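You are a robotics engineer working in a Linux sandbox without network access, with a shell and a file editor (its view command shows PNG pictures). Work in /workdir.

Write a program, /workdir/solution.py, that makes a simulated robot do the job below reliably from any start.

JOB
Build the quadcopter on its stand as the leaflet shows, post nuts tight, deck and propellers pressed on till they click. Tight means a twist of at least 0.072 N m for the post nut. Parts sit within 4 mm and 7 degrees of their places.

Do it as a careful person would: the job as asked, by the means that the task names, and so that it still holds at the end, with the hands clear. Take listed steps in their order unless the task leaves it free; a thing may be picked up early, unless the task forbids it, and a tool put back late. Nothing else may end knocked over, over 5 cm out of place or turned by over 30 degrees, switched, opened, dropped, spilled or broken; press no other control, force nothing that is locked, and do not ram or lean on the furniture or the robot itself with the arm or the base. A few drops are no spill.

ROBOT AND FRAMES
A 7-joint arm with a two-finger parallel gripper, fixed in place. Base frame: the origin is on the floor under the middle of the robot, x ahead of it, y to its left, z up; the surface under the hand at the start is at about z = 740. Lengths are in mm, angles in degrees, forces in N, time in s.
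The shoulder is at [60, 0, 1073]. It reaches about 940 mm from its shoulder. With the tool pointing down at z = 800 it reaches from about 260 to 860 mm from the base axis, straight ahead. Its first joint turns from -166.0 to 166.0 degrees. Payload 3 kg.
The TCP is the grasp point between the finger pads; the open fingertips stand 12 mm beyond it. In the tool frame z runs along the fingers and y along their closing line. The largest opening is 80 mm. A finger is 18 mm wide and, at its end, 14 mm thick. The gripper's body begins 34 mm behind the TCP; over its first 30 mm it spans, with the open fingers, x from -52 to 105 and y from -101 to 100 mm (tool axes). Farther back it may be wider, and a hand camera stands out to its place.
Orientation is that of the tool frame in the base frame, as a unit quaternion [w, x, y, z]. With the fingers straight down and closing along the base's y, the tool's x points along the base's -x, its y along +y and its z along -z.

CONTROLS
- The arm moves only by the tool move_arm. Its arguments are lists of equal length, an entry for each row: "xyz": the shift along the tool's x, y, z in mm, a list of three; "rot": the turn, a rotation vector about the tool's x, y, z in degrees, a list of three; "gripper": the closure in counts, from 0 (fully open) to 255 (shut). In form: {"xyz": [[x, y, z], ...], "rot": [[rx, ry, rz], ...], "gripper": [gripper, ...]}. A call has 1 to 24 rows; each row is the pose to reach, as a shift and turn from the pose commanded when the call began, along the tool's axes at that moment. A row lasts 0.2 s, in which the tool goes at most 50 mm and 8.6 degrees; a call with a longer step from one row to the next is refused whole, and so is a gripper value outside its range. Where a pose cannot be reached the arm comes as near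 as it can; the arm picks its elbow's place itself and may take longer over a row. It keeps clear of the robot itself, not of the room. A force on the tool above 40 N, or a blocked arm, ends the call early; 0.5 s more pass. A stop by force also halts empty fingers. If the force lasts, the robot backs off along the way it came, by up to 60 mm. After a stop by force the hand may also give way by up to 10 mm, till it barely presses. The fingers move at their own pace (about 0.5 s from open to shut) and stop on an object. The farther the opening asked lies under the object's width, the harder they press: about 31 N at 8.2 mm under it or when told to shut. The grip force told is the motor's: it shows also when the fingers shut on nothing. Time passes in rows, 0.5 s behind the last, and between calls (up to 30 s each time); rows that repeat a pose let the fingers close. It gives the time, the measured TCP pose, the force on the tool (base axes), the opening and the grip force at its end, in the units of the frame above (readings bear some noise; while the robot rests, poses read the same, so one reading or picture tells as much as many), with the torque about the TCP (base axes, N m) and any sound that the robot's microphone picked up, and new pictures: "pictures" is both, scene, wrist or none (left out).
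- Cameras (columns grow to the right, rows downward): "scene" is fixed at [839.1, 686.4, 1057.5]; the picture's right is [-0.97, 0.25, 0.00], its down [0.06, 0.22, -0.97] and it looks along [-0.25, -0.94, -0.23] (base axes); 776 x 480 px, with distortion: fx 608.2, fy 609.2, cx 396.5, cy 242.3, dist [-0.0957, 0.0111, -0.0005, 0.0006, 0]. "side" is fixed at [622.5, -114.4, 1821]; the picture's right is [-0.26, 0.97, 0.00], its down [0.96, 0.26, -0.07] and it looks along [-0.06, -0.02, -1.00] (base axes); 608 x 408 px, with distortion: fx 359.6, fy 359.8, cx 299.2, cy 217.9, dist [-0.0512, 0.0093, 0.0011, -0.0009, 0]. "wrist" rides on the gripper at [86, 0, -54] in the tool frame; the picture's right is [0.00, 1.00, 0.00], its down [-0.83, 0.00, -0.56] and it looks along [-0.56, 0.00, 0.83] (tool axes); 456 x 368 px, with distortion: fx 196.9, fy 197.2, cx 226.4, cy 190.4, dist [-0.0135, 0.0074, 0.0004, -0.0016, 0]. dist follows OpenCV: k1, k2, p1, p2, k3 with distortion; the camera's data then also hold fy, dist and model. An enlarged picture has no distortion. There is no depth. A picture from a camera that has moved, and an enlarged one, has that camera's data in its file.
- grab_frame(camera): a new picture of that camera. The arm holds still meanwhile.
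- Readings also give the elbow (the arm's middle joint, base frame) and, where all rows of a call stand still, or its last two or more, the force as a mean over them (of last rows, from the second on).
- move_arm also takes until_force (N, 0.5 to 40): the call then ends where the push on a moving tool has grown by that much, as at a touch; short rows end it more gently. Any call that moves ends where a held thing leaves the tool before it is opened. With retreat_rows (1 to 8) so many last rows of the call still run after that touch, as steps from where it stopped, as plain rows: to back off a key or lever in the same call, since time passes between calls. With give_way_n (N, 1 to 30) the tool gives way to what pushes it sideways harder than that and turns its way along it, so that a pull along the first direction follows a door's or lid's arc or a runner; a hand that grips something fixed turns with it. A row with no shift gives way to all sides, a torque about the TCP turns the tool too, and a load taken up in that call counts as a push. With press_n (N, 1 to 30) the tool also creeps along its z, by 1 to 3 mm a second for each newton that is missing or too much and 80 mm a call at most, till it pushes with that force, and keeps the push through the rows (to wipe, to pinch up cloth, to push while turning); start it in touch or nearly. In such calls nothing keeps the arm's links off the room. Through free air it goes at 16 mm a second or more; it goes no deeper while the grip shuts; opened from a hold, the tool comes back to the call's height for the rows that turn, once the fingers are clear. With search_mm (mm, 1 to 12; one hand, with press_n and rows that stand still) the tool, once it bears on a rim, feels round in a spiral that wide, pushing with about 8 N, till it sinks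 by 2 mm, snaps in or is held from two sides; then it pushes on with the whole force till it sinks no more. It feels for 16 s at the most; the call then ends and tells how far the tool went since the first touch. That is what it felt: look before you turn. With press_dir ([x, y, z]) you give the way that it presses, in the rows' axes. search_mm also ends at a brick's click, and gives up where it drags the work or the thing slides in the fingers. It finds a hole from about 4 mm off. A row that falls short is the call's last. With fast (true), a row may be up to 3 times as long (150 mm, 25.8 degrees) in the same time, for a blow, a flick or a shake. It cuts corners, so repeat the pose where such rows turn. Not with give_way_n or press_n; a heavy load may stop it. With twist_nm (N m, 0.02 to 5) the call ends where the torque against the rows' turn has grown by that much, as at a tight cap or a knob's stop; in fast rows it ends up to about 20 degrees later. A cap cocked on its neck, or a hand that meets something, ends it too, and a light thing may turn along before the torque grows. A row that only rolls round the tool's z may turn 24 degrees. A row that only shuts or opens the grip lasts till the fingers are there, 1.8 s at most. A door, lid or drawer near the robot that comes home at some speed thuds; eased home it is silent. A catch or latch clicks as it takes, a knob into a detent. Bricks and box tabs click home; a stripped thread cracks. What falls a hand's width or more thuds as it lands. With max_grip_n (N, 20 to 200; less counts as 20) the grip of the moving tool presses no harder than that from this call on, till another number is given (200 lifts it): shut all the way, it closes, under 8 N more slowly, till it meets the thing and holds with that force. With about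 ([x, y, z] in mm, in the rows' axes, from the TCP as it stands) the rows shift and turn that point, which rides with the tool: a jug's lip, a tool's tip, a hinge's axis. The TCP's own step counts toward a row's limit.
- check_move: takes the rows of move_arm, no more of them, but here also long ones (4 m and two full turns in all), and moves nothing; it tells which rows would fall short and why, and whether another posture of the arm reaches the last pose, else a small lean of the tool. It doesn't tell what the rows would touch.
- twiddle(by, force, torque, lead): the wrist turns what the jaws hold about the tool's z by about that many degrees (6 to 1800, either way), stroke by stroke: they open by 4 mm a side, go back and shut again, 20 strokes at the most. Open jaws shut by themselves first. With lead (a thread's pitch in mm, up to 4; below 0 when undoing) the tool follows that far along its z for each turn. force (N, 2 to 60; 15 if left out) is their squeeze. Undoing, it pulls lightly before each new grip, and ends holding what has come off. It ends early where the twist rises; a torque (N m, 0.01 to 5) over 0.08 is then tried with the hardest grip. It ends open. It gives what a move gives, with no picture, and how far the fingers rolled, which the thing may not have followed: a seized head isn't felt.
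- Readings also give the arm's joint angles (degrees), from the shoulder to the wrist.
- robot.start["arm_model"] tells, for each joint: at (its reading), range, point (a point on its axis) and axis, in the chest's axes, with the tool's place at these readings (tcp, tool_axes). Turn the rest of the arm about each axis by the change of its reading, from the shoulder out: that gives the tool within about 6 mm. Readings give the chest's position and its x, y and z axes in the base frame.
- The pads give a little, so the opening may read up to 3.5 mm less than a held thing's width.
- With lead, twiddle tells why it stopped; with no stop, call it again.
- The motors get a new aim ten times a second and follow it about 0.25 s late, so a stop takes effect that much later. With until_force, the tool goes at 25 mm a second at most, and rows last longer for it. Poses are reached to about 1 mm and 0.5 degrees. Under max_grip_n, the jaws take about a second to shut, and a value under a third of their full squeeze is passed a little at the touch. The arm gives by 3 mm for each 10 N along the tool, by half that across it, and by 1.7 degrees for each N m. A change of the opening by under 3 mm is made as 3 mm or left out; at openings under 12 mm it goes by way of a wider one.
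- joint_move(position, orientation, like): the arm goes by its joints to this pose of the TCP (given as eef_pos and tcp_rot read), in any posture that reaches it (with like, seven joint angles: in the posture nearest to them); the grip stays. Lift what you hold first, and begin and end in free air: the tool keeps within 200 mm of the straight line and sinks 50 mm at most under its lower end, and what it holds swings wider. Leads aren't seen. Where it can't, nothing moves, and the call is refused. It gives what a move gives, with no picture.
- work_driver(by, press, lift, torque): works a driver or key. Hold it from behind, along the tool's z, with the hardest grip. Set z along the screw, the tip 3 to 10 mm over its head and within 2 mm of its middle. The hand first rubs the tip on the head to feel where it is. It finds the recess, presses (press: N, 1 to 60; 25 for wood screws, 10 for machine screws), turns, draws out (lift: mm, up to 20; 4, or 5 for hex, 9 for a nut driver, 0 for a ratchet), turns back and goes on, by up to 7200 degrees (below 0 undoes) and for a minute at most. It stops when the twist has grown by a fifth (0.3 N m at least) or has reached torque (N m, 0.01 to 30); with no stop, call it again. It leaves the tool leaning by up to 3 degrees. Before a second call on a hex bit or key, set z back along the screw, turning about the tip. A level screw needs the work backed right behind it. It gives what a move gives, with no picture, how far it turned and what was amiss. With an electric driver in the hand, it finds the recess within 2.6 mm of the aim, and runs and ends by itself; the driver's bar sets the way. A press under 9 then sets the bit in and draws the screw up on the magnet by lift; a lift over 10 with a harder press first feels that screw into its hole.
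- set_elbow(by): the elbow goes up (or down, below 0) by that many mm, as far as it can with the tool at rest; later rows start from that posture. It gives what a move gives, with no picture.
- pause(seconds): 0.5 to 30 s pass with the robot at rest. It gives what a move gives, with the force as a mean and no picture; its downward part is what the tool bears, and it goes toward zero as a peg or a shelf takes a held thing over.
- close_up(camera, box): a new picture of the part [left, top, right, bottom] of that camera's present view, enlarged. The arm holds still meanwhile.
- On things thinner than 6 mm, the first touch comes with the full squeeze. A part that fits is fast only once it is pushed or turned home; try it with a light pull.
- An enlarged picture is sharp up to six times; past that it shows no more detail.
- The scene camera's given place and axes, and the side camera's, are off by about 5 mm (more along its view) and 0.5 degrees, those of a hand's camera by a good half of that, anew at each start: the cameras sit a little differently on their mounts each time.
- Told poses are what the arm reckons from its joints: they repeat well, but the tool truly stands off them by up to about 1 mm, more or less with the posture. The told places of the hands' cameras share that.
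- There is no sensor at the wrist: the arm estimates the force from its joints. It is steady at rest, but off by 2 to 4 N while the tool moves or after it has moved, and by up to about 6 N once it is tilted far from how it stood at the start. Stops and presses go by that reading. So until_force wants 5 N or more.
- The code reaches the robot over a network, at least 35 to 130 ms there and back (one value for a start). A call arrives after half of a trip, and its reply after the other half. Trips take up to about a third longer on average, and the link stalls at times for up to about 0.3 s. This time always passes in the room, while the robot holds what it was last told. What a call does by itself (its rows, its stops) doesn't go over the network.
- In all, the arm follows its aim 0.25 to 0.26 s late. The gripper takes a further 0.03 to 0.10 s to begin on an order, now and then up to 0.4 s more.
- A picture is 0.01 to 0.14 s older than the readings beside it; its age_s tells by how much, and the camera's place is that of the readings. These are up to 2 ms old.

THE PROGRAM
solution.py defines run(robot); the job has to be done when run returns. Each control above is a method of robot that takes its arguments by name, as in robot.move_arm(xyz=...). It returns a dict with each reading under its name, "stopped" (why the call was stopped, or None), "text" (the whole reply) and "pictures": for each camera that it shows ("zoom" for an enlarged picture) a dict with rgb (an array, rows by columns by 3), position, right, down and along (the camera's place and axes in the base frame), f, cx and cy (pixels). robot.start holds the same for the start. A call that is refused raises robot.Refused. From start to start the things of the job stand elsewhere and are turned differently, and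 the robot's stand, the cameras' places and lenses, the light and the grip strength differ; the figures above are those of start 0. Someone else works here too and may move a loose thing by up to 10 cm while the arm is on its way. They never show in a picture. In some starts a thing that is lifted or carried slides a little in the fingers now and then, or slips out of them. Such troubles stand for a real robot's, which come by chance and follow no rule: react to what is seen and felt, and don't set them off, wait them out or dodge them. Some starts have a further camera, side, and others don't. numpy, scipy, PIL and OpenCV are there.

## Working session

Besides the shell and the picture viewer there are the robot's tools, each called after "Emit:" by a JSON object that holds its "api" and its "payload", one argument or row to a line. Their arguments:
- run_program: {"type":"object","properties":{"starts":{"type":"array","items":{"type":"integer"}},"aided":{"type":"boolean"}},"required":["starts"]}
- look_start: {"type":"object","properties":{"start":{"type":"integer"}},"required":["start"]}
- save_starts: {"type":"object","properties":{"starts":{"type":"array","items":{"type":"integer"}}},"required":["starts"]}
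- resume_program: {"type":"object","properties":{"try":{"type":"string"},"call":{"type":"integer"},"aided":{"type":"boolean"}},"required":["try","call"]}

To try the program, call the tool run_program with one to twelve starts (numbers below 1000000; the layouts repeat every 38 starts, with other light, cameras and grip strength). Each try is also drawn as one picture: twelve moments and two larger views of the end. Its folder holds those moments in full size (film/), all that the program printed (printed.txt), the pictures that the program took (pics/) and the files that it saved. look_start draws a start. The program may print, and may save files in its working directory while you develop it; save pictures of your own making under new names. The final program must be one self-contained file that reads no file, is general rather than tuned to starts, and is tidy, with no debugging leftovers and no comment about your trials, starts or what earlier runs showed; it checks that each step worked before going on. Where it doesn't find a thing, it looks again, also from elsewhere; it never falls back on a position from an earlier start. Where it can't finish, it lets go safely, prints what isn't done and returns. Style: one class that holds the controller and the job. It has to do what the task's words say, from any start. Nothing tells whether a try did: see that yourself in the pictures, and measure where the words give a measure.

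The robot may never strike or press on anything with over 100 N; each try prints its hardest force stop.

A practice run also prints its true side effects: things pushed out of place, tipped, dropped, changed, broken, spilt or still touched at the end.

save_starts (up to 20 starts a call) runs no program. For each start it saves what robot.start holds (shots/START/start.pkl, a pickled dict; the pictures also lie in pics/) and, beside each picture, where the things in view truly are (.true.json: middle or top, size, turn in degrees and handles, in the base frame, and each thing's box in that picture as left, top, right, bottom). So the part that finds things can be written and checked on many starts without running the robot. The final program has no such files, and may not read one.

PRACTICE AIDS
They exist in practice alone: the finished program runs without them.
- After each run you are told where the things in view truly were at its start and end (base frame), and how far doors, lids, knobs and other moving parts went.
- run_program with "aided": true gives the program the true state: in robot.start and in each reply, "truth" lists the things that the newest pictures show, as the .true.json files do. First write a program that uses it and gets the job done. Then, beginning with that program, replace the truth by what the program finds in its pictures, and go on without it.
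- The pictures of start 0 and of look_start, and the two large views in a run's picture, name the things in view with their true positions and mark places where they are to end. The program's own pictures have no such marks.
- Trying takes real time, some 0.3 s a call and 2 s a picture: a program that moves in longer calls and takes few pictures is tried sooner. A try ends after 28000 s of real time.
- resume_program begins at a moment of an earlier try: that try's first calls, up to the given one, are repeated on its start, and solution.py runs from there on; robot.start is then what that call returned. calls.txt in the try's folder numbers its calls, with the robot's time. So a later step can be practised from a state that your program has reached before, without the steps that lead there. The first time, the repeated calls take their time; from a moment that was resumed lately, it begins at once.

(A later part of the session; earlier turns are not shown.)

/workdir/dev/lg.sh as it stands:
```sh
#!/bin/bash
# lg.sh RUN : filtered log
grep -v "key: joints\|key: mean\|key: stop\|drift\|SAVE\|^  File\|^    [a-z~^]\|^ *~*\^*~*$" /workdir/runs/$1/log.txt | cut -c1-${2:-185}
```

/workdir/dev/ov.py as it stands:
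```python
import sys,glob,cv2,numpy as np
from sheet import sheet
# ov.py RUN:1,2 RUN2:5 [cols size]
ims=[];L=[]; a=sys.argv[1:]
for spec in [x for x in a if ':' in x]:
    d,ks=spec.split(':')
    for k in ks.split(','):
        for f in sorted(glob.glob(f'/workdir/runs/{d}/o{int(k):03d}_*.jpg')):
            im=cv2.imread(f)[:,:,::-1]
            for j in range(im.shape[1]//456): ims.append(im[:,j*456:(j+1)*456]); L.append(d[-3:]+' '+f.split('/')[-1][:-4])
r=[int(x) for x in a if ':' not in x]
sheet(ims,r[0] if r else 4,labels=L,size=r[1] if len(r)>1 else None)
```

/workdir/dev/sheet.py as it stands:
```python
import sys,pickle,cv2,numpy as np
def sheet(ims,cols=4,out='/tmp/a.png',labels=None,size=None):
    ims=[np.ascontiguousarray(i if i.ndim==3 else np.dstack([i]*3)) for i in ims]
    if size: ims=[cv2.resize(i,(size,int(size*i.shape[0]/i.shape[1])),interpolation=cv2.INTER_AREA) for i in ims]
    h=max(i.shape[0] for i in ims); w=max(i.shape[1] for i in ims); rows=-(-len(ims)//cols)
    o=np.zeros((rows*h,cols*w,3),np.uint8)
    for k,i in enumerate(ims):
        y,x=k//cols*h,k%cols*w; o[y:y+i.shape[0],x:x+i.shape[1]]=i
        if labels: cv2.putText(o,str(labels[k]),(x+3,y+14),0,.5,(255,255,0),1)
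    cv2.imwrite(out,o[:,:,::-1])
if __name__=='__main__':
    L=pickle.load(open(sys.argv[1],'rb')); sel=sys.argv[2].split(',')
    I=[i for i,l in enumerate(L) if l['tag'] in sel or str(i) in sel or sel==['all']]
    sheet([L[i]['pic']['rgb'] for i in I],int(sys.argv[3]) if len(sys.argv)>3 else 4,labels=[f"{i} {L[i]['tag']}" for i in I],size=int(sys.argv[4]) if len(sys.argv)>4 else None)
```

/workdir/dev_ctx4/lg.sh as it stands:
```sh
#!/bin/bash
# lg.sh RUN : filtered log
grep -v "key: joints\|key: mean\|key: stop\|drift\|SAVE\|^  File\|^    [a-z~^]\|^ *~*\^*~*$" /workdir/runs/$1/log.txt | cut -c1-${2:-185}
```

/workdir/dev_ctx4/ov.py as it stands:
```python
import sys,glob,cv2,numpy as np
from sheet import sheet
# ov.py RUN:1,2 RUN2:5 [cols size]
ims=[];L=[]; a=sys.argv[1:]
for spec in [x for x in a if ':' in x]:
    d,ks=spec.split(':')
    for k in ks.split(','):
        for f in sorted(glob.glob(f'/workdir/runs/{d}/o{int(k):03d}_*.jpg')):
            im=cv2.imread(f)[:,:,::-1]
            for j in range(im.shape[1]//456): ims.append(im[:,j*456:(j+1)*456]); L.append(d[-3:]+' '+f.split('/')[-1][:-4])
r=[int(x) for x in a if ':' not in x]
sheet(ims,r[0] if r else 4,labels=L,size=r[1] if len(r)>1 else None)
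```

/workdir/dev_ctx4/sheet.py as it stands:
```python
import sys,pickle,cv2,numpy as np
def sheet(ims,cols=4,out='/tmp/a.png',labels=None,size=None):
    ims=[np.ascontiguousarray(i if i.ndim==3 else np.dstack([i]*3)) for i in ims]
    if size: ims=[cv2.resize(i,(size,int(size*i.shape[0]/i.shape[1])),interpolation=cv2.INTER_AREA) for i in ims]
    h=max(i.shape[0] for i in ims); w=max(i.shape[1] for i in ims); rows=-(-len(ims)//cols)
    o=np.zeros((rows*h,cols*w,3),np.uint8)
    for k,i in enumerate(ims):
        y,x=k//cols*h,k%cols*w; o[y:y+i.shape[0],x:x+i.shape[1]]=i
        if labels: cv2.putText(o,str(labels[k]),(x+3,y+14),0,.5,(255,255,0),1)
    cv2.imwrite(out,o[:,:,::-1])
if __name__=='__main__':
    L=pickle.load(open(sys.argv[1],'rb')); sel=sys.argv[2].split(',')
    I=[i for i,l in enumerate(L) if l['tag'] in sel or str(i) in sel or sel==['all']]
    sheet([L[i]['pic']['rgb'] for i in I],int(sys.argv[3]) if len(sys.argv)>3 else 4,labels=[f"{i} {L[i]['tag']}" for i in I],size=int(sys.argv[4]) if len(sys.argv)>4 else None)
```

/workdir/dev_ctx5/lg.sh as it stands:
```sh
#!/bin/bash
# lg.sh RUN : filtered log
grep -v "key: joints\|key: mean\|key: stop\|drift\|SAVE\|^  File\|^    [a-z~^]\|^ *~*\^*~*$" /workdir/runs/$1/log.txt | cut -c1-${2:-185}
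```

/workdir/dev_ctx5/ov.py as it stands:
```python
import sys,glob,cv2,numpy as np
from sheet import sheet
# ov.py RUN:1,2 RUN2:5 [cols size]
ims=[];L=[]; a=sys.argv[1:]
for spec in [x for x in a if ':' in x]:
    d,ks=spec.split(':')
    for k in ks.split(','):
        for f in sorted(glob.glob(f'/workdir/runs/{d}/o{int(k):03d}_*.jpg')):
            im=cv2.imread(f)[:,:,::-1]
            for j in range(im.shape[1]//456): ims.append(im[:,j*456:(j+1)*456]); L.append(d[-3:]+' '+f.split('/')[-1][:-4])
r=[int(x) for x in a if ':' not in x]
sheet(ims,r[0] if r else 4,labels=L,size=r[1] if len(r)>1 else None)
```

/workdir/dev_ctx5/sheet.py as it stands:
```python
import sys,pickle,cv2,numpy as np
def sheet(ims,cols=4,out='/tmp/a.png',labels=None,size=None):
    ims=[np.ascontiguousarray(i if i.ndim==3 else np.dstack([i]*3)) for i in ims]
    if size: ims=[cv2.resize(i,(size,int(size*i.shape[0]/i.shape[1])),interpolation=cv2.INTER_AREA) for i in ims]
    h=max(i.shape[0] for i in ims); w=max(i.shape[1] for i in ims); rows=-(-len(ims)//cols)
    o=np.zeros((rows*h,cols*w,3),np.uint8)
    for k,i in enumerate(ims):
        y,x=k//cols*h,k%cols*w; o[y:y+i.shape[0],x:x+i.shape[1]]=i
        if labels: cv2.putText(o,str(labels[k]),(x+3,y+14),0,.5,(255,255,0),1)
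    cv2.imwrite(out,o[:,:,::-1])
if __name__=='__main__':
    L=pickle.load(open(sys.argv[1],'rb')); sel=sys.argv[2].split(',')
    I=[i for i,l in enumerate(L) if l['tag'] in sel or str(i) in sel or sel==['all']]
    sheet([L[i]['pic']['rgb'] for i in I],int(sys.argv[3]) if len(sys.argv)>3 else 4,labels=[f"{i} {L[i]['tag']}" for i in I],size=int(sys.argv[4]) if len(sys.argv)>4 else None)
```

View /tmp/a.png

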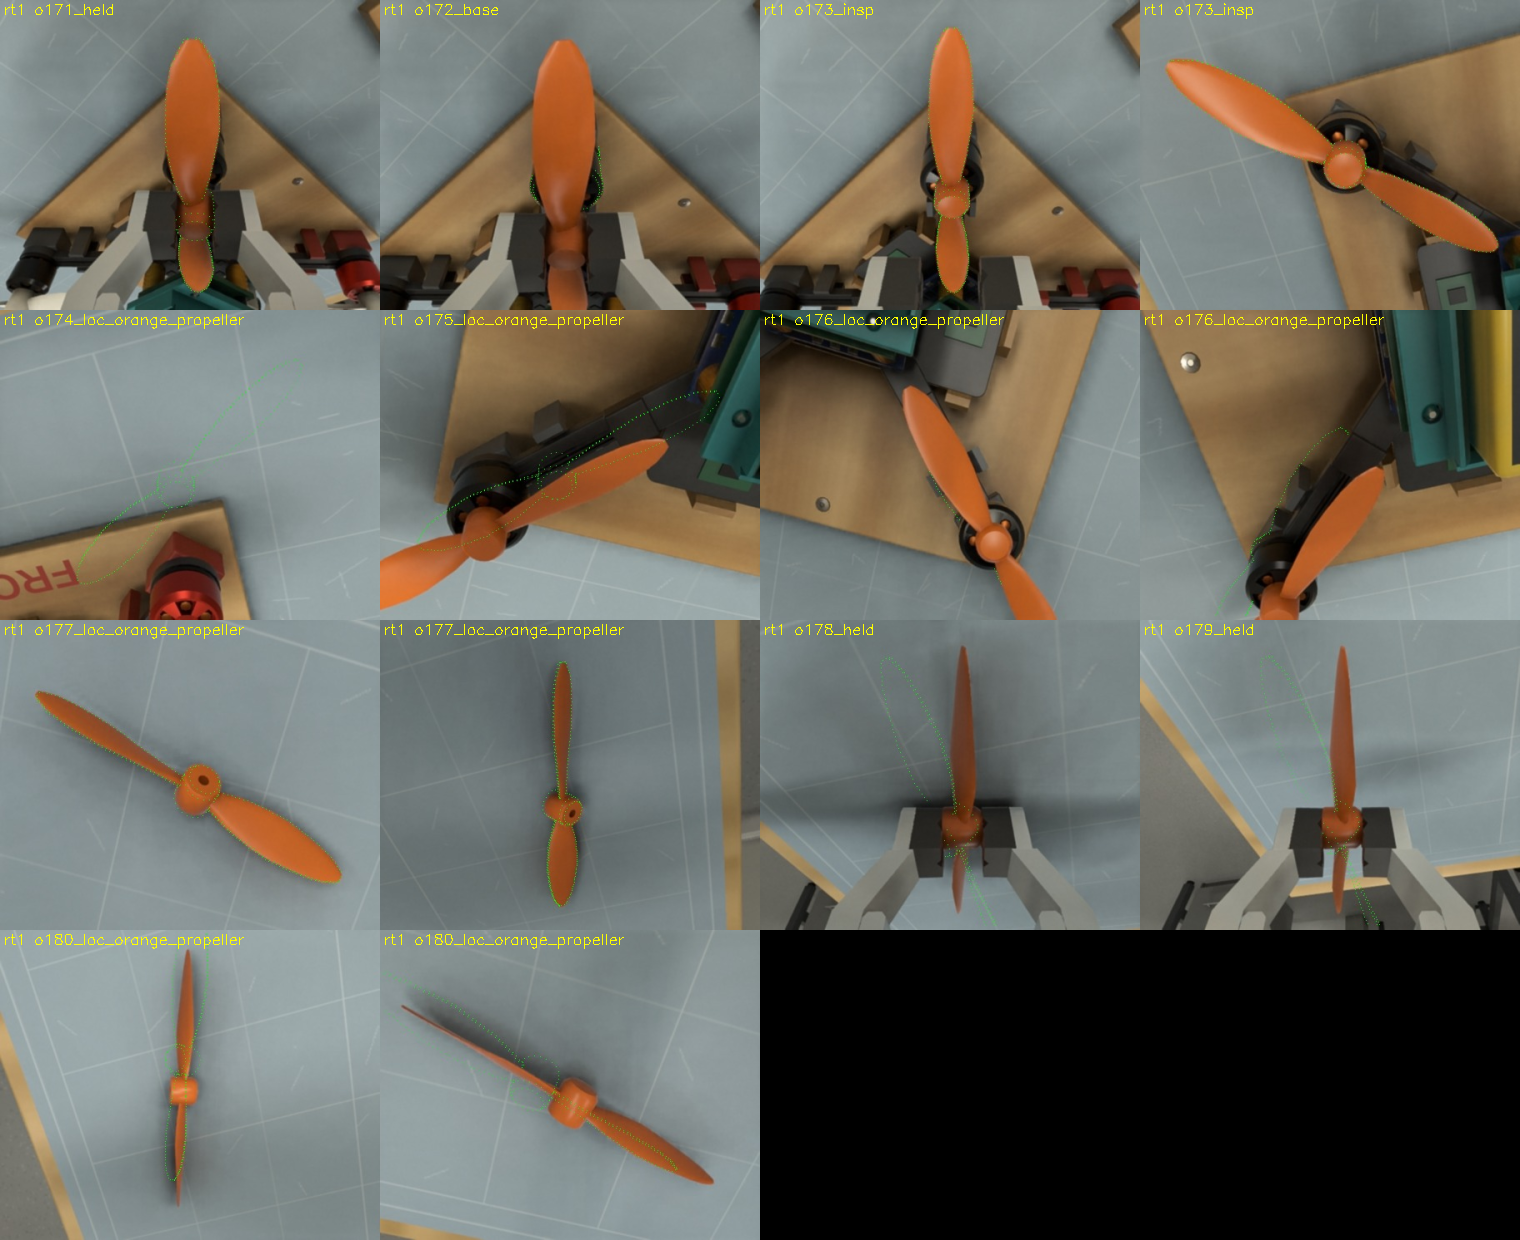

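```bash
cd /workdir; dev/lg.sh 017_start1 170 | grep -n "orange\|slipped\|thud\|left the" | head -30; ls runs/017_start1; tail -40 runs/017_start1/printed.txt
```

```text
135:[477 t721]    STOP: the held thing left the tool; the commanded pose is now the measured one F [ 0.1 -0.6  1. ] w 0.0 at [ 131.47 -180.13   65.59] yaw -180.0 tilt 0.0
136:[478 t722] SETBACK the nut slipped out of the fingers
295:[969 t1751] locate orange propeller [125.13 158.56  -0.71] yaw -178.4 tilt 0.0 moved 0.5 fits 3 shown 0.93 o146
296:[969 t1751] grasp orange propeller grip [-1.24  0.   22.22] yaw -0 lean 15 w 14 o 24
298:[980 t1766]   held orange propeller w 11.6 d [-0.    0.   -0.11] dp [-0.08 -0.56 -0.05] fits 1 shown 0.93 o147 TRUE [-0.6  0.4 -0.9] tilt 0
299:[984 t1772]    STOP: the held thing left the tool; the commanded pose is now the measured one F [-3.5  6.7 -1.6] w 0.0 at [117.18 -86.76 172.42] yaw -180.0 tilt 0.0
300:[984 t1772]    key: heard thud
301:[985 t1773] SETBACK the orange propeller slipped out of the fingers
306:[1006 t1799]    STOP: stopped in row 3: the held thing left the tool; the commanded pose is now the measured one F [-0.3  2.2 -0.4] w 0.0 at [-140.65  188.5    61.35] yaw
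307:[1007 t1800] SETBACK the white propeller slipped out of the fingers
344:[1116 t1938] == INSTALL orange propeller
345:[1122 t1946] locate orange propeller [ 28.82 336.28  -1.69] yaw 106.6 tilt 0.0 moved 1.6 fits 3 shown 0.89 o167
346:[1122 t1946] grasp orange propeller grip [-0.  0. 14.] yaw -0 lean 0 w 14 o 24
348:[1134 t1958]   held orange propeller w 13.2 d [-0.06 -0.19  0.05] dp [ 0.12 -0.35 -0.1 ] fits 1 shown 0.80 o168 
349:[1138 t1966]   held orange propeller w 13.2 d [-0.05 -0.21  0.04] dp [ 0.1  -0.03 -0.11] fits 1 shown 0.85 o169 
351:[1142 t1969]   held orange propeller w 13.2 d [-0.   -0.28 -0.07] dp [ 0.1   0.07 -0.11] fits 1 shown 0.85 o171 
358:[1154 t1984] inspect orange propeller True [-0.23  1.13  0.13  0.19 -0.66  0.16] shown 0.93 o173 
359:[1154 t1984] == INSTALL orange propeller
360:[1162 t1994] locate orange propeller [115.47 -84.52   0.09] yaw 125.6 tilt 0.0 moved 0.0 fits 2 shown 0.07 o174
361:[1162 t1994] SETBACK the orange propeller is not where it was
362:[1164 t1996] SURVEY ('orange propeller',)
364:[1199 t2031] locate orange propeller [-72.6   58.19  10.44] yaw 134.8 tilt 2.6 moved 0.0 fits 2 shown 0.32 o175
365:[1199 t2031] SETBACK the orange propeller is not where it was
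366:[1200 t2033] SURVEY ('orange propeller',)
368:[1238 t2073] locate orange propeller [-61.53  63.4   -0.06] yaw 133.0 tilt 0.0 moved 45.9 fits 10 shown 0.37 o176
369:[1238 t2073] SETBACK the orange propeller does not look as it should
370:[1239 t2074] SURVEY ['plate', 'red arm', 'black arm', 'power board', 'nut', 'lying nut', 'camera', 'autopilot', 'deck', 'battery', 'white propeller', 'orange propeller']
372:[1273 t2110] locate orange propeller [  46.69 -309.65    2.91] yaw -14.6 tilt 43.2 moved 2.7 fits 10 shown 0.74 o177
373:[1273 t2110] grasp orange propeller grip [ 0.13  9.59 10.19] yaw 1 lean 43 w 14 o 24
375:[1286 t2127]   held orange propeller w 13.8 d [ 0. -0. -0.] dp [0. 0. 0.] fits 70 shown 0.23 o178 TRUE [ 3.6  4.2 -1.4] tilt 92
calls.txt
film
film.png
held.pkl
log.txt
o001_loc_plate.jpg
o002_held.jpg
o003_held.jpg
o004_loc_plate.jpg
o005_held.jpg
o006_held.jpg
o007_base.jpg
o008_held.jpg
o009_base.jpg
o010_insp.jpg
o011_loc_red_arm.jpg
o012_held.jpg
o013_held.jpg
o014_base.jpg
o015_held.jpg
o016_base.jpg
o017_base.jpg
o018_base.jpg
o019_insp.jpg
o020_loc_red_arm.jpg
o021_held.jpg
o022_held.jpg
o023_base.jpg
o024_held.jpg
o025_base.jpg
o026_insp.jpg
o027_loc_black_arm.jpg
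o028_held.jpg
o029_held.jpg
o030_base.jpg
o031_held.jpg
o032_base.jpg
o033_base.jpg
o034_base.jpg
o035_insp.jpg
o036_loc_black_arm.jpg
o037_held.jpg
o038_held.jpg
o039_base.jpg
o040_held.jpg
o041_base.jpg
o042_base.jpg
o043_base.jpg
o044_insp.jpg
o045_loc_power_board.jpg
o046_held.jpg
o047_held.jpg
o048_base.jpg
o049_held.jpg
o050_base.jpg
o051_base.jpg
o052_insp.jpg
o053_loc_lying_nut.jpg
o054_held.jpg
o055_held.jpg
o056_loc_lying_nut.jpg
o057_held.jpg
o058_held.jpg
o059_loc_nut.jpg
o060_held.jpg
o061_held.jpg
o062_base.jpg
o063_held.jpg
o064_base.jpg
o065_insp.jpg
o066_loc_lying_nut.jpg
o067_held.jpg
o068_held.jpg
o069_loc_lying_nut.jpg
o070_held.jpg
o071_loc_lying_nut.jpg
o072_held.jpg
o073_held.jpg
o074_loc_nut.jpg
o075_held.jpg
o076_held.jpg
o077_base.jpg
o078_held.jpg
o079_base.jpg
o080_base.jpg
o081_insp.jpg
o082_loc_lying_nut.jpg
o083_held.jpg
o084_held.jpg
o085_loc_nut.jpg
o086_held.jpg
o087_held.jpg
o088_base.jpg
o089_held.jpg
o090_base.jpg
o091_insp.jpg
o092_loc_lying_nut.jpg
o093_held.jpg
o094_held.jpg
o095_loc_lying_nut.jpg
o096_held.jpg
o097_held.jpg
o098_loc_nut.jpg
o099_held.jpg
o100_held.jpg
o101_base.jpg
o102_held.jpg
o103_base.jpg
o104_base.jpg
o105_base.jpg
o106_insp.jpg
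o107_loc_camera.jpg
o108_held.jpg
o109_held.jpg
o110_base.jpg
o111_held.jpg
o112_base.jpg
o113_base.jpg
o114_insp.jpg
o115_loc_autopilot.jpg
o116_held.jpg
o117_held.jpg
o118_base.jpg
o119_held.jpg
o120_base.jpg
o121_base.jpg
o122_base.jpg
o123_insp.jpg
o124_loc_deck.jpg
o125_held.jpg
o126_held.jpg
o127_held.jpg
o128_loc_deck.jpg
o129_held.jpg
o130_held.jpg
o131_base.jpg
o132_held.jpg
o133_base.jpg
o134_base.jpg
o135_insp.jpg
o136_loc_battery.jpg
o137_held.jpg
o138_held.jpg
o139_loc_battery.jpg
o140_held.jpg
o141_held.jpg
o142_base.jpg
o143_held.jpg
o144_base.jpg
o145_insp.jpg
o146_loc_orange_propeller.jpg
o147_held.jpg
o148_loc_white_propeller.jpg
o149_held.jpg
o150_loc_white_propeller.jpg
o151_held.jpg
o152_held.jpg
o153_base.jpg
o154_held.jpg
o155_base.jpg
o156_insp.jpg
o157_loc_white_propeller.jpg
o158_held.jpg
o159_held.jpg
o160_loc_white_propeller.jpg
o161_held.jpg
o162_held.jpg
o163_base.jpg
o164_held.jpg
o165_base.jpg
o166_insp.jpg
o167_loc_orange_propeller.jpg
o168_held.jpg
o169_held.jpg
o170_base.jpg
o171_held.jpg
o172_base.jpg
o173_insp.jpg
o174_loc_orange_propeller.jpg
o175_loc_orange_propeller.jpg
o176_loc_orange_propeller.jpg
o177_loc_orange_propeller.jpg
o178_held.jpg
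o179_held.jpg
o180_loc_orange_propeller.jpg
pics
printed.txt
solution.py
state_1.pkl
state_10.pkl
state_11.pkl
state_12.pkl
state_13.pkl
state_14.pkl
state_15.pkl
state_16.pkl
state_17.pkl
state_2.pkl
state_3.pkl
state_4.pkl
state_5.pkl
state_6.pkl
state_7.pkl
state_8.pkl
state_9.pkl
state_back1007.pkl
state_back1162.pkl
state_back1199.pkl
state_back1238.pkl
state_back1301.pkl
state_back1330.pkl
state_back1358.pkl
state_back1412.pkl
state_back1440.pkl
state_back478.pkl
state_back985.pkl
state_end.pkl
state_ready.pkl
setback: the nut slipped out of the fingers
setback: the orange propeller slipped out of the fingers
setback: the white propeller slipped out of the fingers
setback: the orange propeller is not where it was
setback: the orange propeller is not where it was
setback: the orange propeller does not look as it should
setback: the orange propeller does not look as it should
setback: no orange propeller is to be seen
setback: no orange propeller is to be seen
setback: no orange propeller is to be seen
setback: no orange propeller is to be seen
Giving up: the orange propeller could not be fitted
Not fitted: 1 x orange propeller
```

```bash
cd /workdir; for d in runs/01[3-7]_start*; do grep -B3 -A1 "left the tool" $d/log.txt | grep -v "key: joints\|key: mean" | grep "held \|STOP" | sed "s/the commanded pose is now the measured one//; s|^|${d#runs/} |" | cut -c1-175; done
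```

```text
016_start2 [70 t93]   held plate w 55.2 d [ 0.17  0.32 -0.09] dp [ 0.6  -0.15  0.09] fits 1 shown 0.86 o002 TRUE [ 0.1  0.8 -0.8] tilt 1
016_start2 [71 t94]    STOP: stopped in row 4: the held thing left the tool;  F [0.5 0.2 0.3] w 0.0 at [-126.99 -269.15   61.04] yaw -180.0 tilt 0.0
016_start2 [263 t325]   held black arm w 12.6 d [-0.01  0.04 -0.17] dp [-0.28 -0.13  0.01] fits 43 shown 0.72 o033 TRUE [-0.3  1.   0.2] tilt 0
016_start2 [264 t327]    STOP: stopped in row 3: the held thing left the tool;  F [-0.1 -0.4  0.6] w 0.0 at [ -62.05 -163.42   58.29] yaw -180.0 tilt 0.0
017_start1 [475 t718]   held lying nut w 12.7 d [-0.01 -5.3   0.  ] dp [-0.78 -0.06  0.52] fits 43 shown 0.79 o070 TRUE [ 0.5 -0.1  0.2] tilt 90
017_start1 [477 t721]    STOP: the held thing left the tool;  F [ 0.1 -0.6  1. ] w 0.0 at [ 131.47 -180.13   65.59] yaw -180.0 tilt 0.0
017_start1 [980 t1766]   held orange propeller w 11.6 d [-0.    0.   -0.11] dp [-0.08 -0.56 -0.05] fits 1 shown 0.93 o147 TRUE [-0.6  0.4 -0.9] tilt 0
017_start1 [984 t1772]    STOP: the held thing left the tool;  F [-3.5  6.7 -1.6] w 0.0 at [117.18 -86.76 172.42] yaw -180.0 tilt 0.0
017_start1 [1005 t1797]   held white propeller w 13.0 d [-0.02  0.06  0.16] dp [ 0.38 -0.31  0.06] fits 1 shown 0.94 o149 
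017_start1 [1006 t1799]    STOP: stopped in row 3: the held thing left the tool;  F [-0.3  2.2 -0.4] w 0.0 at [-140.65  188.5    61.35] yaw -180.0 tilt 0.0
017_start12 [69 t86]   held plate w 55.3 d [ 0.68  0.04 -0.4 ] dp [ 0.97 -0.17  0.14] fits 1 shown 0.84 o002 TRUE [ 0.5  1.2 -0.9] tilt 5
017_start12 [70 t87]    STOP: stopped in row 4: the held thing left the tool;  F [1.3 0.5 0.2] w 0.0 at [ -61.59 -214.94   55.17] yaw -180.0 tilt 0.2
```

```bash
cd /workdir; sed -n 975,987p runs/017_start1/calls.txt | cut -c1-260; for s in 7 15 12 2 13; do echo == $s; grep -B4 "SETBACK" runs/017_start$s/log.txt | grep -v "SAVE\|key: joints\|key: mean" | cut -c1-190; done
```

```text
975 1760.7 s move_arm
976 1761.5 s move_arm
977 1762.6 s move_arm
978 1764.0 s move_arm
979 1765.5 s pause
980 1765.6 s close_up
981 1766.8 s move_arm
982 1768.0 s move_arm
983 1770.0 s joint_move
984 1771.5 s joint_move
985 1772.9 s move_arm
986 1773.6 s move_arm
987 1775.2 s move_arm
== 7
[528 t966] locate lying nut [ 163.84 -176.     -0.68] yaw -145.2 tilt 0.1 moved 1.4 fits 19 shown 0.81 o082
[528 t966] grasp lying nut grip [ 6.12  0.   15.65] yaw -0 lean 45 w 14 o 24
[539 t978]   descend left 0.49 err [ 0.28  0.3  -0.41  0.23 -0.05  0.22] F [-1.  -1.6  3.2]
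[542 t982]   held lying nut w 12.7 d [ 0.08 -2.8  -0.04] dp [ 1.37  0.09 -0.84] fits 43 shown 0.80 o083 TRUE [-0.4  0.1  0.1] tilt 89
[544 t986] SETBACK an order was refused: it found no way there; nothing moved
--
[743 t1591]   descend left -0.72 err [ 0.04 -0.61  0.72  0.19  0.43 -0.19] F [-0.4 -1.6  0.1]
[746 t1594]   held camera w 18.2 d [-0.02  0.75  0.06] dp [ 0.64 -0.02 -0.83] fits 43 shown 0.98 o110 TRUE [-0.4 -0.6 -1.2] tilt 0
[752 t1601]   held camera w 18.2 d [-0.01 -0.03  0.03] dp [ 0.02  0.02 -0.03] fits 1 shown 0.94 o111 TRUE [ 0.2 -0.2 -0.6] tilt 1
[753 t1601]   base plate [ 0.17 -0.21  0.01 -0.    0.   -0.1 ] shown 0.52 o112
[753 t1601] SETBACK the camera has slid in the fingers
== 15
[300 t360] locate lying nut [ -0.13 262.4   -0.18] yaw 88.3 tilt 0.1 moved 0.8 fits 19 shown 0.77 o050
[300 t360] grasp lying nut grip [ 6.12  0.   15.65] yaw -0 lean 45 w 14 o 24
[311 t372]   descend left 0.56 err [ 0.51  0.04 -0.29  0.07  0.   -0.02] F [ 0.3 -3.2  0.6]
[314 t375]   held lying nut w 12.9 d [-0.   -1.81 -0.01] dp [ 1.13 -0.07 -0.59] fits 43 shown 0.88 o051 TRUE [-0.7 -0.6  0.2] tilt 90
[316 t378] SETBACK an order was refused: it found no way there; nothing moved
--
[833 t1599] == INSTALL battery
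[842 t1610] locate battery [-209.09  330.56   -0.39] yaw 156.4 tilt 0.1 moved 1.5 fits 3 shown 0.85 o132
[842 t1610] grasp battery grip [-0.  -0.  25.6] yaw 90 lean 0 w 59.4 o 69.4
[846 t1616] SETBACK the battery has moved
== 12
[57 t72] grasp plate grip [-0.  0.  9.] yaw -0 lean 0 w 55.8 o 65.8
[66 t83]   descend left 0.08 err [-0.51  0.21 -0.12 -0.02  0.08  0.11] F [1.4 0.3 1. ]
[69 t86]   held plate w 55.3 d [ 0.68  0.04 -0.4 ] dp [ 0.97 -0.17  0.14] fits 1 shown 0.84 o002 TRUE [ 0.5  1.2 -0.9] tilt 5
[70 t87]    STOP: stopped in row 4: the held thing left the tool; the commanded pose is now the measured one F [1.3 0.5 0.2] w 0.0 at [ -61.59 -214.94   55.17] yaw -180.0 tilt 0.2
[71 t89] SETBACK the plate slipped out of the fingers
--
[713 t1278]   descend left 0.05 err [ 0.59  1.79 -0.05 -0.41  0.24 -0.01] F [ 0.8 -2.2  0.7]
[715 t1280] set down lying nut [-177.79  182.24    0.02] yaw 72.7 tilt 0.2
[721 t1287] locate lying nut [-180.56  182.07   -0.56] yaw 72.8 tilt 0.2 moved 2.8 fits 16 shown 0.87 o105
[721 t1287] grasp lying nut grip [ 6.12  0.   15.65] yaw -0 lean 45 w 14 o 24
[726 t1293] SETBACK the lying nut has moved
--
[1122 t1901] == INSTALL orange propeller
[1128 t1910] locate orange propeller [-128.79  384.9    -4.84] yaw -2.6 tilt 0.2 moved 1.4 fits 11 shown 0.82 o177
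[1128 t1910] DRAG orange propeller [-128.79  384.9    -4.84] yaw -2.6 tilt 0.2
[1134 t1919] SETBACK the arm does not reach a pose
== 2
[118 t150]   base plate [-0.09  0.05 -0.24 -0.01 -0.02 -0.04] shown 0.83 o013
[120 t154]   descend left 0.15 err [ 0.02  0.13 -0.15 -0.04  0.03  0.37] F [ 1.7  1.7 -1.2]
[120 t154]   inserted [ 0.    0.11  3.15 -0.06  0.03 -0.36]
[128 t162] inspect red arm False [-0.16  0.11  3.16 -0.39 -0.46  0.49] shown 0.64 o014 TRUE [-0.9  0.3  2. ] tilt 0
[128 t162] SETBACK the red arm does not sit right
--
[146 t187]   descend left -0.4 err [-1.09  0.6   0.4   0.03  0.32 -0.12] F [0.5 0.5 1.3]
[149 t190]   held red arm w 12.6 d [-0.03 -0.29 -0.34] dp [ 0.37 -0.04  0.06] fits 43 shown 0.72 o016 TRUE [-0.1  0.   0.4] tilt 0
[153 t195]   held red arm w 12.6 d [-0.   -0.04  0.13] dp [0.12 0.06 0.02] fits 43 shown 0.66 o017 TRUE [-0.8  0.2  0.9] tilt 0
[154 t195]   base plate [-0.62  0.92  0.01 -0.   -0.01 -0.42] shown 0.88 o018
[154 t195] SETBACK the red arm has slid in the fingers
== 13
[520 t954] locate lying nut [-114.02  -51.57   -0.44] yaw 89.8 tilt 0.0 moved 0.7 fits 3 shown 0.88 o077
[520 t954] grasp lying nut grip [ 6.   -1.79 18.89] yaw 90 lean 30 w 28.1 o 38.1
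[530 t965]   descend left 0.26 err [ 0.56  0.59  0.02 -0.04 -0.16 -0.13] F [-0.1 -0.1  1.8]
[533 t968]   held lying nut w 27.6 d [-0.12  0.03  0.08] dp [-0.26 -0.31 -0.24] fits 1 shown 0.81 o078 TRUE [-0.7  0.8 -0.4] tilt 92
[538 t975] SETBACK the lying nut slipped out of the fingers
--
[1062 t1926]   push 30 {'search_mm': 2} from [-0.64 -0.43 -0.31 -0.2  -0.08  0.06]
[1063 t1933]    STOP: stopped in row 10: it sank and bears again, or is held from two sides; the commanded pose is now the F [ 0.1 -0.7  2. ] w 13.2 at [-78.86  79.22  60.67] yaw 135.0 tilt 
[1063 t1933]    key: the tool went since the first touch [-1.0, -1.9, 1.3]
[1064 t1934]   pushed [ 0.19  1.09  0.58 -0.66  0.26 -0.75] [-0.3 -1.2  5.3] clicked False
[1064 t1934] SETBACK the orange propeller does not click
```

```bash
cd /workdir; cat runs/017_start*/log.txt | grep "STOP" | sed 's/^\[[^]]*\] *//; s/ F \[.*//; s/row [0-9]*/row N/' | sort | uniq -c | sort -rn | head -20; for s in 0 7; do grep -B3 "twiddle\|STRIP" runs/017_start$s/log.txt | grep -v "SAVE\|key: joints\|key: mean" | tail -22| cut -c1-170; done; for s in 0 1 2 3 6 7 9 12 13 15; do echo -n "$s: "; grep " twiddle" runs/017_start$s/log.txt | sed 's/.*(\([0-9.]*\), \([TF]\).*/\1\2/' | tr '\n' ' '; echo; done
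```

```text
     41 STOP: the twist at the wrist rose to the torque asked for
      2 STOP: the held thing left the tool; the commanded pose is now the measured one
      2 STOP: stopped in row N: the held thing left the tool; the commanded pose is now the measured one
      2 STOP: stopped in row N: the force on the tool passed its limit at 40 N (the readings are from after the st
      2 STOP: stopped in row N: the force on the tool passed its limit at 40 N (the readings are from after the s
      1 STOP: stopped in row N: it sank and bears again, or is held from two sides; the commanded pose is now the
[698 t1253]    key: fingers rolled 1032.0
[698 t1253]   twiddle 1800 {'torque': 0.11} (1032.0, True) z 787.7 F [-0.5  1.2 -0.1]
--
[798 t1370]   descend left 4.92 err [-0.39 -0.05 -4.91 -0.    0.05  0.09] F [-1.2  1.8  1.6]
[798 t1370]   inserted [ 0.37 -0.04  3.92  0.    0.05 -0.09]
[799 t1430]    key: fingers rolled 1100.0
[799 t1430]   twiddle 1800 {'torque': 0.11} (1100.0, False) z 787.8 F [-0.7  1.1 -1. ]
[800 t1496]    key: fingers rolled 1080.0
[800 t1496]   twiddle 1800 {'torque': 0.11} (1080.0, False) z 786.9 F [-0.5  0.4 -0.9]
[801 t1515]    STOP: the twist at the wrist rose to the torque asked for F [-0.4  0.6 -0.4] w 22.1 at [ 19.19 -20.21  46.7 ] yaw -134.9 tilt 0.0
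[801 t1515]    key: fingers rolled 2.0
[801 t1515]   twiddle 1800 {'torque': 0.11} (2.0, True) z 787.1 F [-0.4  0.6 -0.4]
[802 t1530]    key: fingers rolled 90.0
[802 t1530]   STRIP 0.11 (90.0, False) None
[803 t1552]    key: fingers rolled 90.0
[803 t1552]   STRIP 0.15 (90.0, False) None
[804 t1565]    key: fingers rolled 90.0
[804 t1565]   STRIP 0.2 (90.0, False) None
[805 t1586]    key: fingers rolled 90.0
[805 t1586]   STRIP 0.27 (90.0, False) None
[806 t1598]    key: fingers rolled 90.0
[806 t1598]   STRIP 0.35 (90.0, False) None
[594 t1198]   twiddle 1800 {'torque': 0.11} (2.0, True) z 787.1 F [-0.2 -0.9  0.8]
--
[713 t1349]   descend left 4.73 err [-0.17  0.72 -4.73 -0.09  0.04 -0.15] F [-0.3 -0.3  1.8]
[713 t1349]   inserted [0.16 0.74 3.73 0.09 0.04 0.15]
[714 t1409]    key: fingers rolled 1090.0
[714 t1409]   twiddle 1800 {'torque': 0.11} (1090.0, False) z 788.9 F [-0.5 -0.9  1.5]
[715 t1476]    key: fingers rolled 1080.0
[715 t1476]   twiddle 1800 {'torque': 0.11} (1080.0, False) z 787.4 F [-0.3 -0.8  0.1]
[716 t1495]    STOP: the twist at the wrist rose to the torque asked for F [ 0.  -0.6 -0.2] w 21.6 at [ 19.91 -17.99  47.83] yaw 180.0 tilt 0.1
[716 t1495]    key: fingers rolled 2.0
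[716 t1495]   twiddle 1800 {'torque': 0.11} (2.0, True) z 787.3 F [ 0.  -0.6 -0.2]
[717 t1506]    STOP: the twist at the wrist rose to the torque asked for F [-0.6 -0.9 -0.9] w 21.6 at [ 19.91 -17.99  47.63] yaw 180.0 tilt 0.1
[717 t1506]    key: fingers rolled 3.0
[717 t1506]   STRIP 0.11 (3.0, True) the twist at the wrist rose to the torque asked for
[718 t1516]    key: fingers rolled 90.0
[718 t1516]   STRIP 0.15 (90.0, False) None
[719 t1531]    key: fingers rolled 90.0
[719 t1531]   STRIP 0.2 (90.0, False) None
[720 t1545]    key: fingers rolled 90.0
[720 t1545]   STRIP 0.27 (90.0, False) None
[721 t1564]    key: fingers rolled 90.0
[721 t1564]   STRIP 0.35 (90.0, False) None
0: 1110.0F 1023.0T 1100.0F 1039.0T 1100.0F 1032.0T 1100.0F 1080.0F 2.0T 
1: 1110.0F 1051.0T 1110.0F 1033.0T 1100.0F 1080.0F 2.0T 1100.0F 1080.0F 2.0T 
2: 1070.0F 1090.0F 34.0T 1070.0F 1080.0F 34.0T 1070.0F 1080.0F 42.0T 1070.0F 1080.0F 28.0T 
3: 1100.0F 1080.0F 64.0T 1100.0F 1080.0F 159.0T 1090.0F 1080.0F 257.0T 1090.0F 1080.0F 60.0T 
6: 1080.0F 1080.0F 58.0T 1090.0F 1080.0F 2.0T 1240.0F 943.0T 1090.0F 1080.0F 28.0T 
7: 1270.0F 915.0T 1270.0F 904.0T 1090.0F 1080.0F 2.0T 1090.0F 1080.0F 2.0T 
9: 1240.0F 941.0T 1240.0F 930.0T 1060.0F 1080.0F 38.0T 1240.0F 970.0T 
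12: 1110.0F 1039.0T 1070.0F 1080.0F 42.0T 1110.0F 1032.0T 1110.0F 1033.0T 
13: 1070.0F 1080.0F 28.0T 1070.0F 1080.0F 28.0T 1060.0F 1080.0F 126.0T 1060.0F 1080.0F 38.0T 
15: 1090.0F 1080.0F 23.0T 1100.0F 1080.0F 2.0T 1090.0F 1080.0F 18.0T 1090.0F 1080.0F 2.0T 
```

```bash
cd /workdir; for s in 6 13; do echo == $s; grep -B9 -A6 "heard pop" runs/017_start$s/log.txt | grep -v "SAVE\|key: joints\|key: mean" | cut -c1-170; done; for s in 0 1 2 3 6 7 9 12 13 15; do echo -n "$s: "; grep "grasp_force" -m1 runs/017_start$s/log.txt; grep "heard" runs/017_start$s/log.txt | sed 's/.*heard//' | tr '\n' ' '; echo; done
```

```text
== 6
[869 t1626]   held white propeller w 13.3 d [ 0.02 -0.11  0.01] dp [ 0.02 -0.06 -0.06] fits 1 shown 0.90 o137 
[870 t1626]   base red arm [-0.15 -1.06  0.04  0.    0.   -0.28] shown 0.80 o138
[873 t1629]   held white propeller w 13.3 d [ 0.01 -0.18  0.05] dp [-0.03  0.01 -0.08] fits 1 shown 0.91 o139 
[874 t1629]   base red arm [ 0.12  0.   -0.01 -0.    0.    0.  ] shown 0.77 o140
[876 t1633]   descend left 2.69 err [-0.9  -0.46 -2.69  0.06  0.01  0.25] F [-0.8 -0.9  0.8]
[876 t1633]   inserted [ 0.92 -0.48  1.69 -0.06  0.01 -0.25]
[876 t1633]   push 25 {} from [ 0.92 -0.48  1.69 -0.06  0.01 -0.25]
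[877 t1636]    key: heard snap
[878 t1636]   pushed [ 0.96 -0.17 -0.31  0.   -0.14 -0.15] [-3.9  0.  10.4] clicked True
[879 t1639]    key: heard pop
[885 t1645] inspect white propeller False [ 0.54 -0.35  2.08  0.12 -0.58  0.07] shown 0.89 o141 
[885 t1645] == INSTALL white propeller
[891 t1652] locate white propeller [ 30.75 111.88   2.08] yaw -8.3 tilt 25.2 moved 1.1 fits 2 shown 0.90 o142
[891 t1652] DRAG white propeller [ 30.75 111.88   2.08] yaw -8.3 tilt 25.2
[901 t1668]   dragged to [ 50.75 146.52   2.16] yaw -8.3 tilt 25.2
== 13
[966 t1800]   base red arm [ 0.09 -0.08  0.    0.    0.   -0.07] shown 0.82 o150
[969 t1803]   base red arm [ 0.03 -0.08  0.02  0.   -0.   -0.07] shown 0.87 o151
[972 t1808]   descend left 2.56 err [-0.28 -0.23 -2.56 -0.03 -0.04  0.24] F [-0.3  0.3  2.6]
[972 t1808]   inserted [ 0.28 -0.22  1.56  0.03 -0.04 -0.24]
[972 t1808]   push 25 {} from [ 0.28 -0.22  1.56  0.03 -0.04 -0.24]
[974 t1811]   pushed [ 0.84 -0.78  0.37 -0.21 -0.28 -0.24] [-0.2 -0.1 11.8] clicked False
[974 t1811]   push 30 {} from [ 0.84 -0.78  0.37 -0.21 -0.28 -0.24]
[975 t1814]    key: heard snap
[976 t1815]   pushed [ 1.14 -0.79 -0.83 -0.21 -0.28 -0.24] [-0.2 -2.7 11.4] clicked True
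[977 t1817]    key: heard pop
[983 t1824] inspect white propeller True [ 0.43 -0.53  1.32  0.03 -0.53 -0.05] shown 0.89 o152 
[983 t1824] == INSTALL white propeller
[989 t1832] locate white propeller [179.04 396.25  -0.35] yaw -97.3 tilt 0.0 moved 1.1 fits 3 shown 0.96 o153
[989 t1832] grasp white propeller grip [-0.  0. 14.] yaw -0 lean 0 w 14 o 24
[997 t1843]   descend left -0.08 err [-0.4   0.48  0.08 -0.15 -0.05 -0.21] F [ 0.  -0.7  1.5]
--
[1011 t1860]   held white propeller w 13.2 d [ 0.02  0.03 -0.02] dp [ 0.   -0.01 -0.02] fits 1 shown 0.83 o157 TRUE [-0.3  0.3 -0.1] tilt 0
[1012 t1860]   base black arm [ 0.   -0.28 -0.    0.    0.    0.15] shown 0.85 o158
[1014 t1864]   descend left 2.04 err [-0.6  -0.58 -2.04 -0.12  0.05 -0.02] F [ 0.6 -1.7  9. ]
[1014 t1864]   inserted [ 0.58 -0.55  1.04  0.12  0.05  0.02]
[1014 t1864]   push 25 {} from [ 0.58 -0.55  1.04  0.12  0.05  0.02]
[1016 t1867]   pushed [ 1.64 -0.38 -0.28 -0.04 -0.27  0.02] [-0.4 -4.5 13.6] clicked False
[1016 t1867]   push 30 {} from [ 1.64 -0.38 -0.28 -0.04 -0.27  0.02]
[1017 t1870]    key: heard snap
[1018 t1870]   pushed [ 1.44 -0.28 -0.97 -0.04 -0.27  0.02] [-0.3 -4.9 14.7] clicked True
[1019 t1872]    key: heard pop
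[1025 t1879] inspect white propeller True [ 0.82  0.18  1.08 -0.54  0.07 -0.02] shown 0.89 o159 TRUE [ 0.   0.4 -1.2] tilt 0
[1025 t1879] == INSTALL orange propeller
[1031 t1887] locate orange propeller [ 57.78 300.31  -1.76] yaw 90.1 tilt 0.0 moved 1.6 fits 3 shown 0.90 o160
[1031 t1887] grasp orange propeller grip [-0.  0. 14.] yaw -0 lean 0 w 14 o 24
[1040 t1896]   descend left 0.2 err [-0.4   0.08 -0.2   0.15  0.06  0.09] F [-0.9 -0.4  1.7]
0:  snap  snap  snap  snap  snap 
1:  snap  thud  snap  snap  snap 
2:  snap  snap  snap  snap  snap 
3:  snap  snap  snap  snap  snap 
6:  snap  snap  pop  snap  snap  snap 
7:  snap  snap  snap  snap  snap 
9:  snap  snap  snap  snap  snap 
12:  snap  snap  snap  snap  snap 
13:  snap  snap  pop  snap  pop  snap  snap 
15:  snap  snap  snap  snap  snap 
```

```bash
cd /workdir; for d in runs/017_start*; do grep -B5 -A3 "passed its limit" $d/log.txt | grep -v "SAVE\|key: joints\|key: mean" | sed "s|^|${d#runs/017_} |; s/the force on the tool passed its limit at//; s/(the readings are from after the[ a-z]*//" | cut -c1-175; done; grep -A12 "1134 t1919" runs/017_start12/log.txt | grep -v "SAVE\|key: joints\|key: mean" | cut -c1-170
```

```text
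start0 [126 t160] inspect plate True [ 0.4   0.57  0.08  0.07 -0.05  0.11] shown 0.92 o012 TRUE [0.4 0.  0.1] tilt 0
start0 [126 t160] == INSTALL red arm
start0 [132 t166] locate lying nut [ 64.48 109.97  -0.87] yaw -173.0 tilt 0.0 moved 0.8 fits 3 shown 0.88 o013
start0 [132 t166] DRAG lying nut [ 64.48 109.97  -0.87] yaw -173.0 tilt 0.0
start0 [139 t178]    STOP: stopped in row 16:  40 N F [ 0.1 -0.1 -0.1] w 0.0 at [ 66.2  119.35  25.77] yaw -134.9 tilt 0.0
start0 [142 t183]   dragged to [ 80.02 125.54  -0.87] yaw -173.0 tilt 0.0
start0 [148 t190] locate red arm [ 119.7  -169.27    0.29] yaw -107.1 tilt 0.0 moved 1.0 fits 11 shown 0.87 o014
start0 [148 t190] grasp red arm grip [ 1.24  0.   15.12] yaw -0 lean 15 w 14.2 o 24.2
start1 [553 t942] inspect nut True [  0.11   0.59   0.64   0.06  -0.13 -18.02] shown 0.94 o081 TRUE [-0.5  0.3 -0.1] tilt 0
start1 [553 t942] == INSTALL nut
start1 [562 t953] locate lying nut [144.29 438.17  -0.74] yaw -60.7 tilt 0.0 moved 8.6 fits 10 shown 0.87 o082
start1 [562 t953] grasp lying nut grip [ 6.12  0.   15.65] yaw -0 lean 45 w 14 o 24
start1 [574 t967]    STOP: stopped in row 1:  40 N F [-1.  -2.3  2.1] w 24.8 at [146.32 432.64  15.26] yaw -180.0 tilt 0.0
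start1 [574 t967]   descend left 0.34 err [-0.04 -0.24 -0.53  0.03 -0.06  0.07] F [-1.  -2.3  2.1]
start1 [577 t970]   held lying nut w 13.0 d [ 0.03 -0.07 -0.06] dp [ 0.23 -0.11  0.27] fits 1 shown 0.87 o083 TRUE [-0.4  0.1 -1. ] tilt 90
start1 [586 t982]   held nut w 13.0 d [-0.05  0.01  0.05] dp [ 0.09 -0.14  0.07] fits 1 shown 0.85 o084 TRUE [ 0.5 -0.2 -1. ] tilt 17
start2 [212 t273]   base plate [ 0.18  0.28  0.01  0.   -0.01  0.13] shown 0.87 o026
start2 [215 t276]   held red arm w 12.6 d [-0.01  0.02 -0.03] dp [ 0.03  0.1  -0.  ] fits 43 shown 0.67 o027 TRUE [-1.   0.2 -0.3] tilt 0
start2 [216 t276]   base plate [-0.24  0.26 -0.1   0.   -0.01  0.05] shown 0.68 o028
start2 [219 t279]   base plate [-0.07 -0.2   0.02 -0.   -0.02  0.03] shown 0.66 o029
start2 [222 t281]   base plate [ 0.29 -0.01 -0.07 -0.   -0.01 -0.08] shown 0.67 o030
start2 [224 t285]    STOP: stopped in row 11:  40 N F [-1.8  0.5  0.2] w 12.6 at [41.14 41.09 39.31] yaw -180.0 tilt 0.0
start2 [224 t285]   descend left -0.09 err [-0.08  0.3   0.09  0.01  0.03  0.06] F [-1.8  0.5  0.2]
start2 [224 t285]   inserted [-0.08 -0.28  3.41  0.01 -0.03 -0.06]
start2 [231 t293] inspect red arm True [-0.15 -0.33  1.38 -0.55 -0.11 -0.35] shown 0.81 o031 TRUE [-0.5  0.4  0.1] tilt 0
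start7 [1086 t2023]   held orange propeller w 12.0 d [-0.14 -0.07  0.02] dp [-0.16 -0.08  0.09] fits 1 shown 0.89 o174 
start7 [1087 t2029]   descend left 0.01 err [-0.36  0.65 -0.34  0.01  0.04 -0.07] F [-1.1  0.4 -0.5]
start7 [1089 t2031] set down orange propeller [ 64. 204.   0.] yaw -122.5 tilt 0.1
start7 [1096 t2040] locate orange propeller [ 63.73 204.16  -0.71] yaw -122.1 tilt 0.1 moved 0.8 fits 3 shown 0.94 o175
start7 [1096 t2040] grasp orange propeller grip [-0.  0. 14.] yaw -0 lean 0 w 14 o 24
start7 [1105 t2052]    STOP: stopped in row 5:  40 N F [-2.3 -0.5 -1.5] w 23.9 at [ 63.86 204.38  12.77] yaw 180.0 tilt 0.1
start7 [1105 t2052]   descend left -0.53 err [ 0.36  0.38  0.53  0.16 -0.05  0.08] F [-2.3 -0.5 -1.5]
start7 [1108 t2055]   held orange propeller w 13.0 d [-0.06 -0.03  0.14] dp [ 0.45 -0.13 -0.01] fits 1 shown 0.79 o176 
start7 [1114 t2063]   held orange propeller w 13.0 d [ 0.02 -0.67 -0.21] dp [ 0.03  0.07 -0.08] fits 1 shown 0.84 o177 
[1134 t1919] SETBACK the arm does not reach a pose
[1142 t1929] locate orange propeller [-128.13  384.97   -2.07] yaw -2.7 tilt 0.2 moved 2.8 fits 3 shown 0.91 o178
[1142 t1929] DRAG orange propeller [-128.13  384.97   -2.07] yaw -2.7 tilt 0.2
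[1152 t1946]   dragged to [-147.18  373.97   -2.01] yaw -2.7 tilt 0.2
[1158 t1952] locate orange propeller [-147.58  373.5    -2.32] yaw -2.1 tilt 0.2 moved 0.7 fits 3 shown 0.91 o179
[1158 t1952] grasp orange propeller grip [-0.  0. 14.] yaw -0 lean 0 w 14 o 24
[1168 t1965]   descend left -0.34 err [0.14 1.12 0.34 0.   0.   0.08] F [ 0.8 -2.   0.3]
[1171 t1968]   held orange propeller w 13.1 d [-0.01 -0.09 -0.07] dp [ 0.69 -0.23  0.03] fits 1 shown 0.83 o180 
[1178 t1978]   held orange propeller w 13.1 d [-0.   -0.41  0.01] dp [ 0.41  0.09 -0.04] fits 1 shown 0.85 o181 
[1179 t1978]   base red arm [ 0.76 -0.72 -0.02 -0.    0.    0.51] shown 0.79 o182
[1182 t1982]   held orange propeller w 13.1 d [-0.07 -0.    0.06] dp [ 0.13  0.09 -0.02] fits 1 shown 0.85 o183 
[1183 t1982]   base red arm [-0.02 -0.16 -0.04 -0.    0.   -0.2 ] shown 0.87 o184
[1186 t1984]   base red arm [ 0.22  0.12 -0.06 -0.    0.    0.05] shown 0.88 o185
```

```bash
cd /workdir; dev/py dev/ov.py 017_start2:14 017_start12:177,178 017_start7:111,112 4 380
```

```text
(no output)
```

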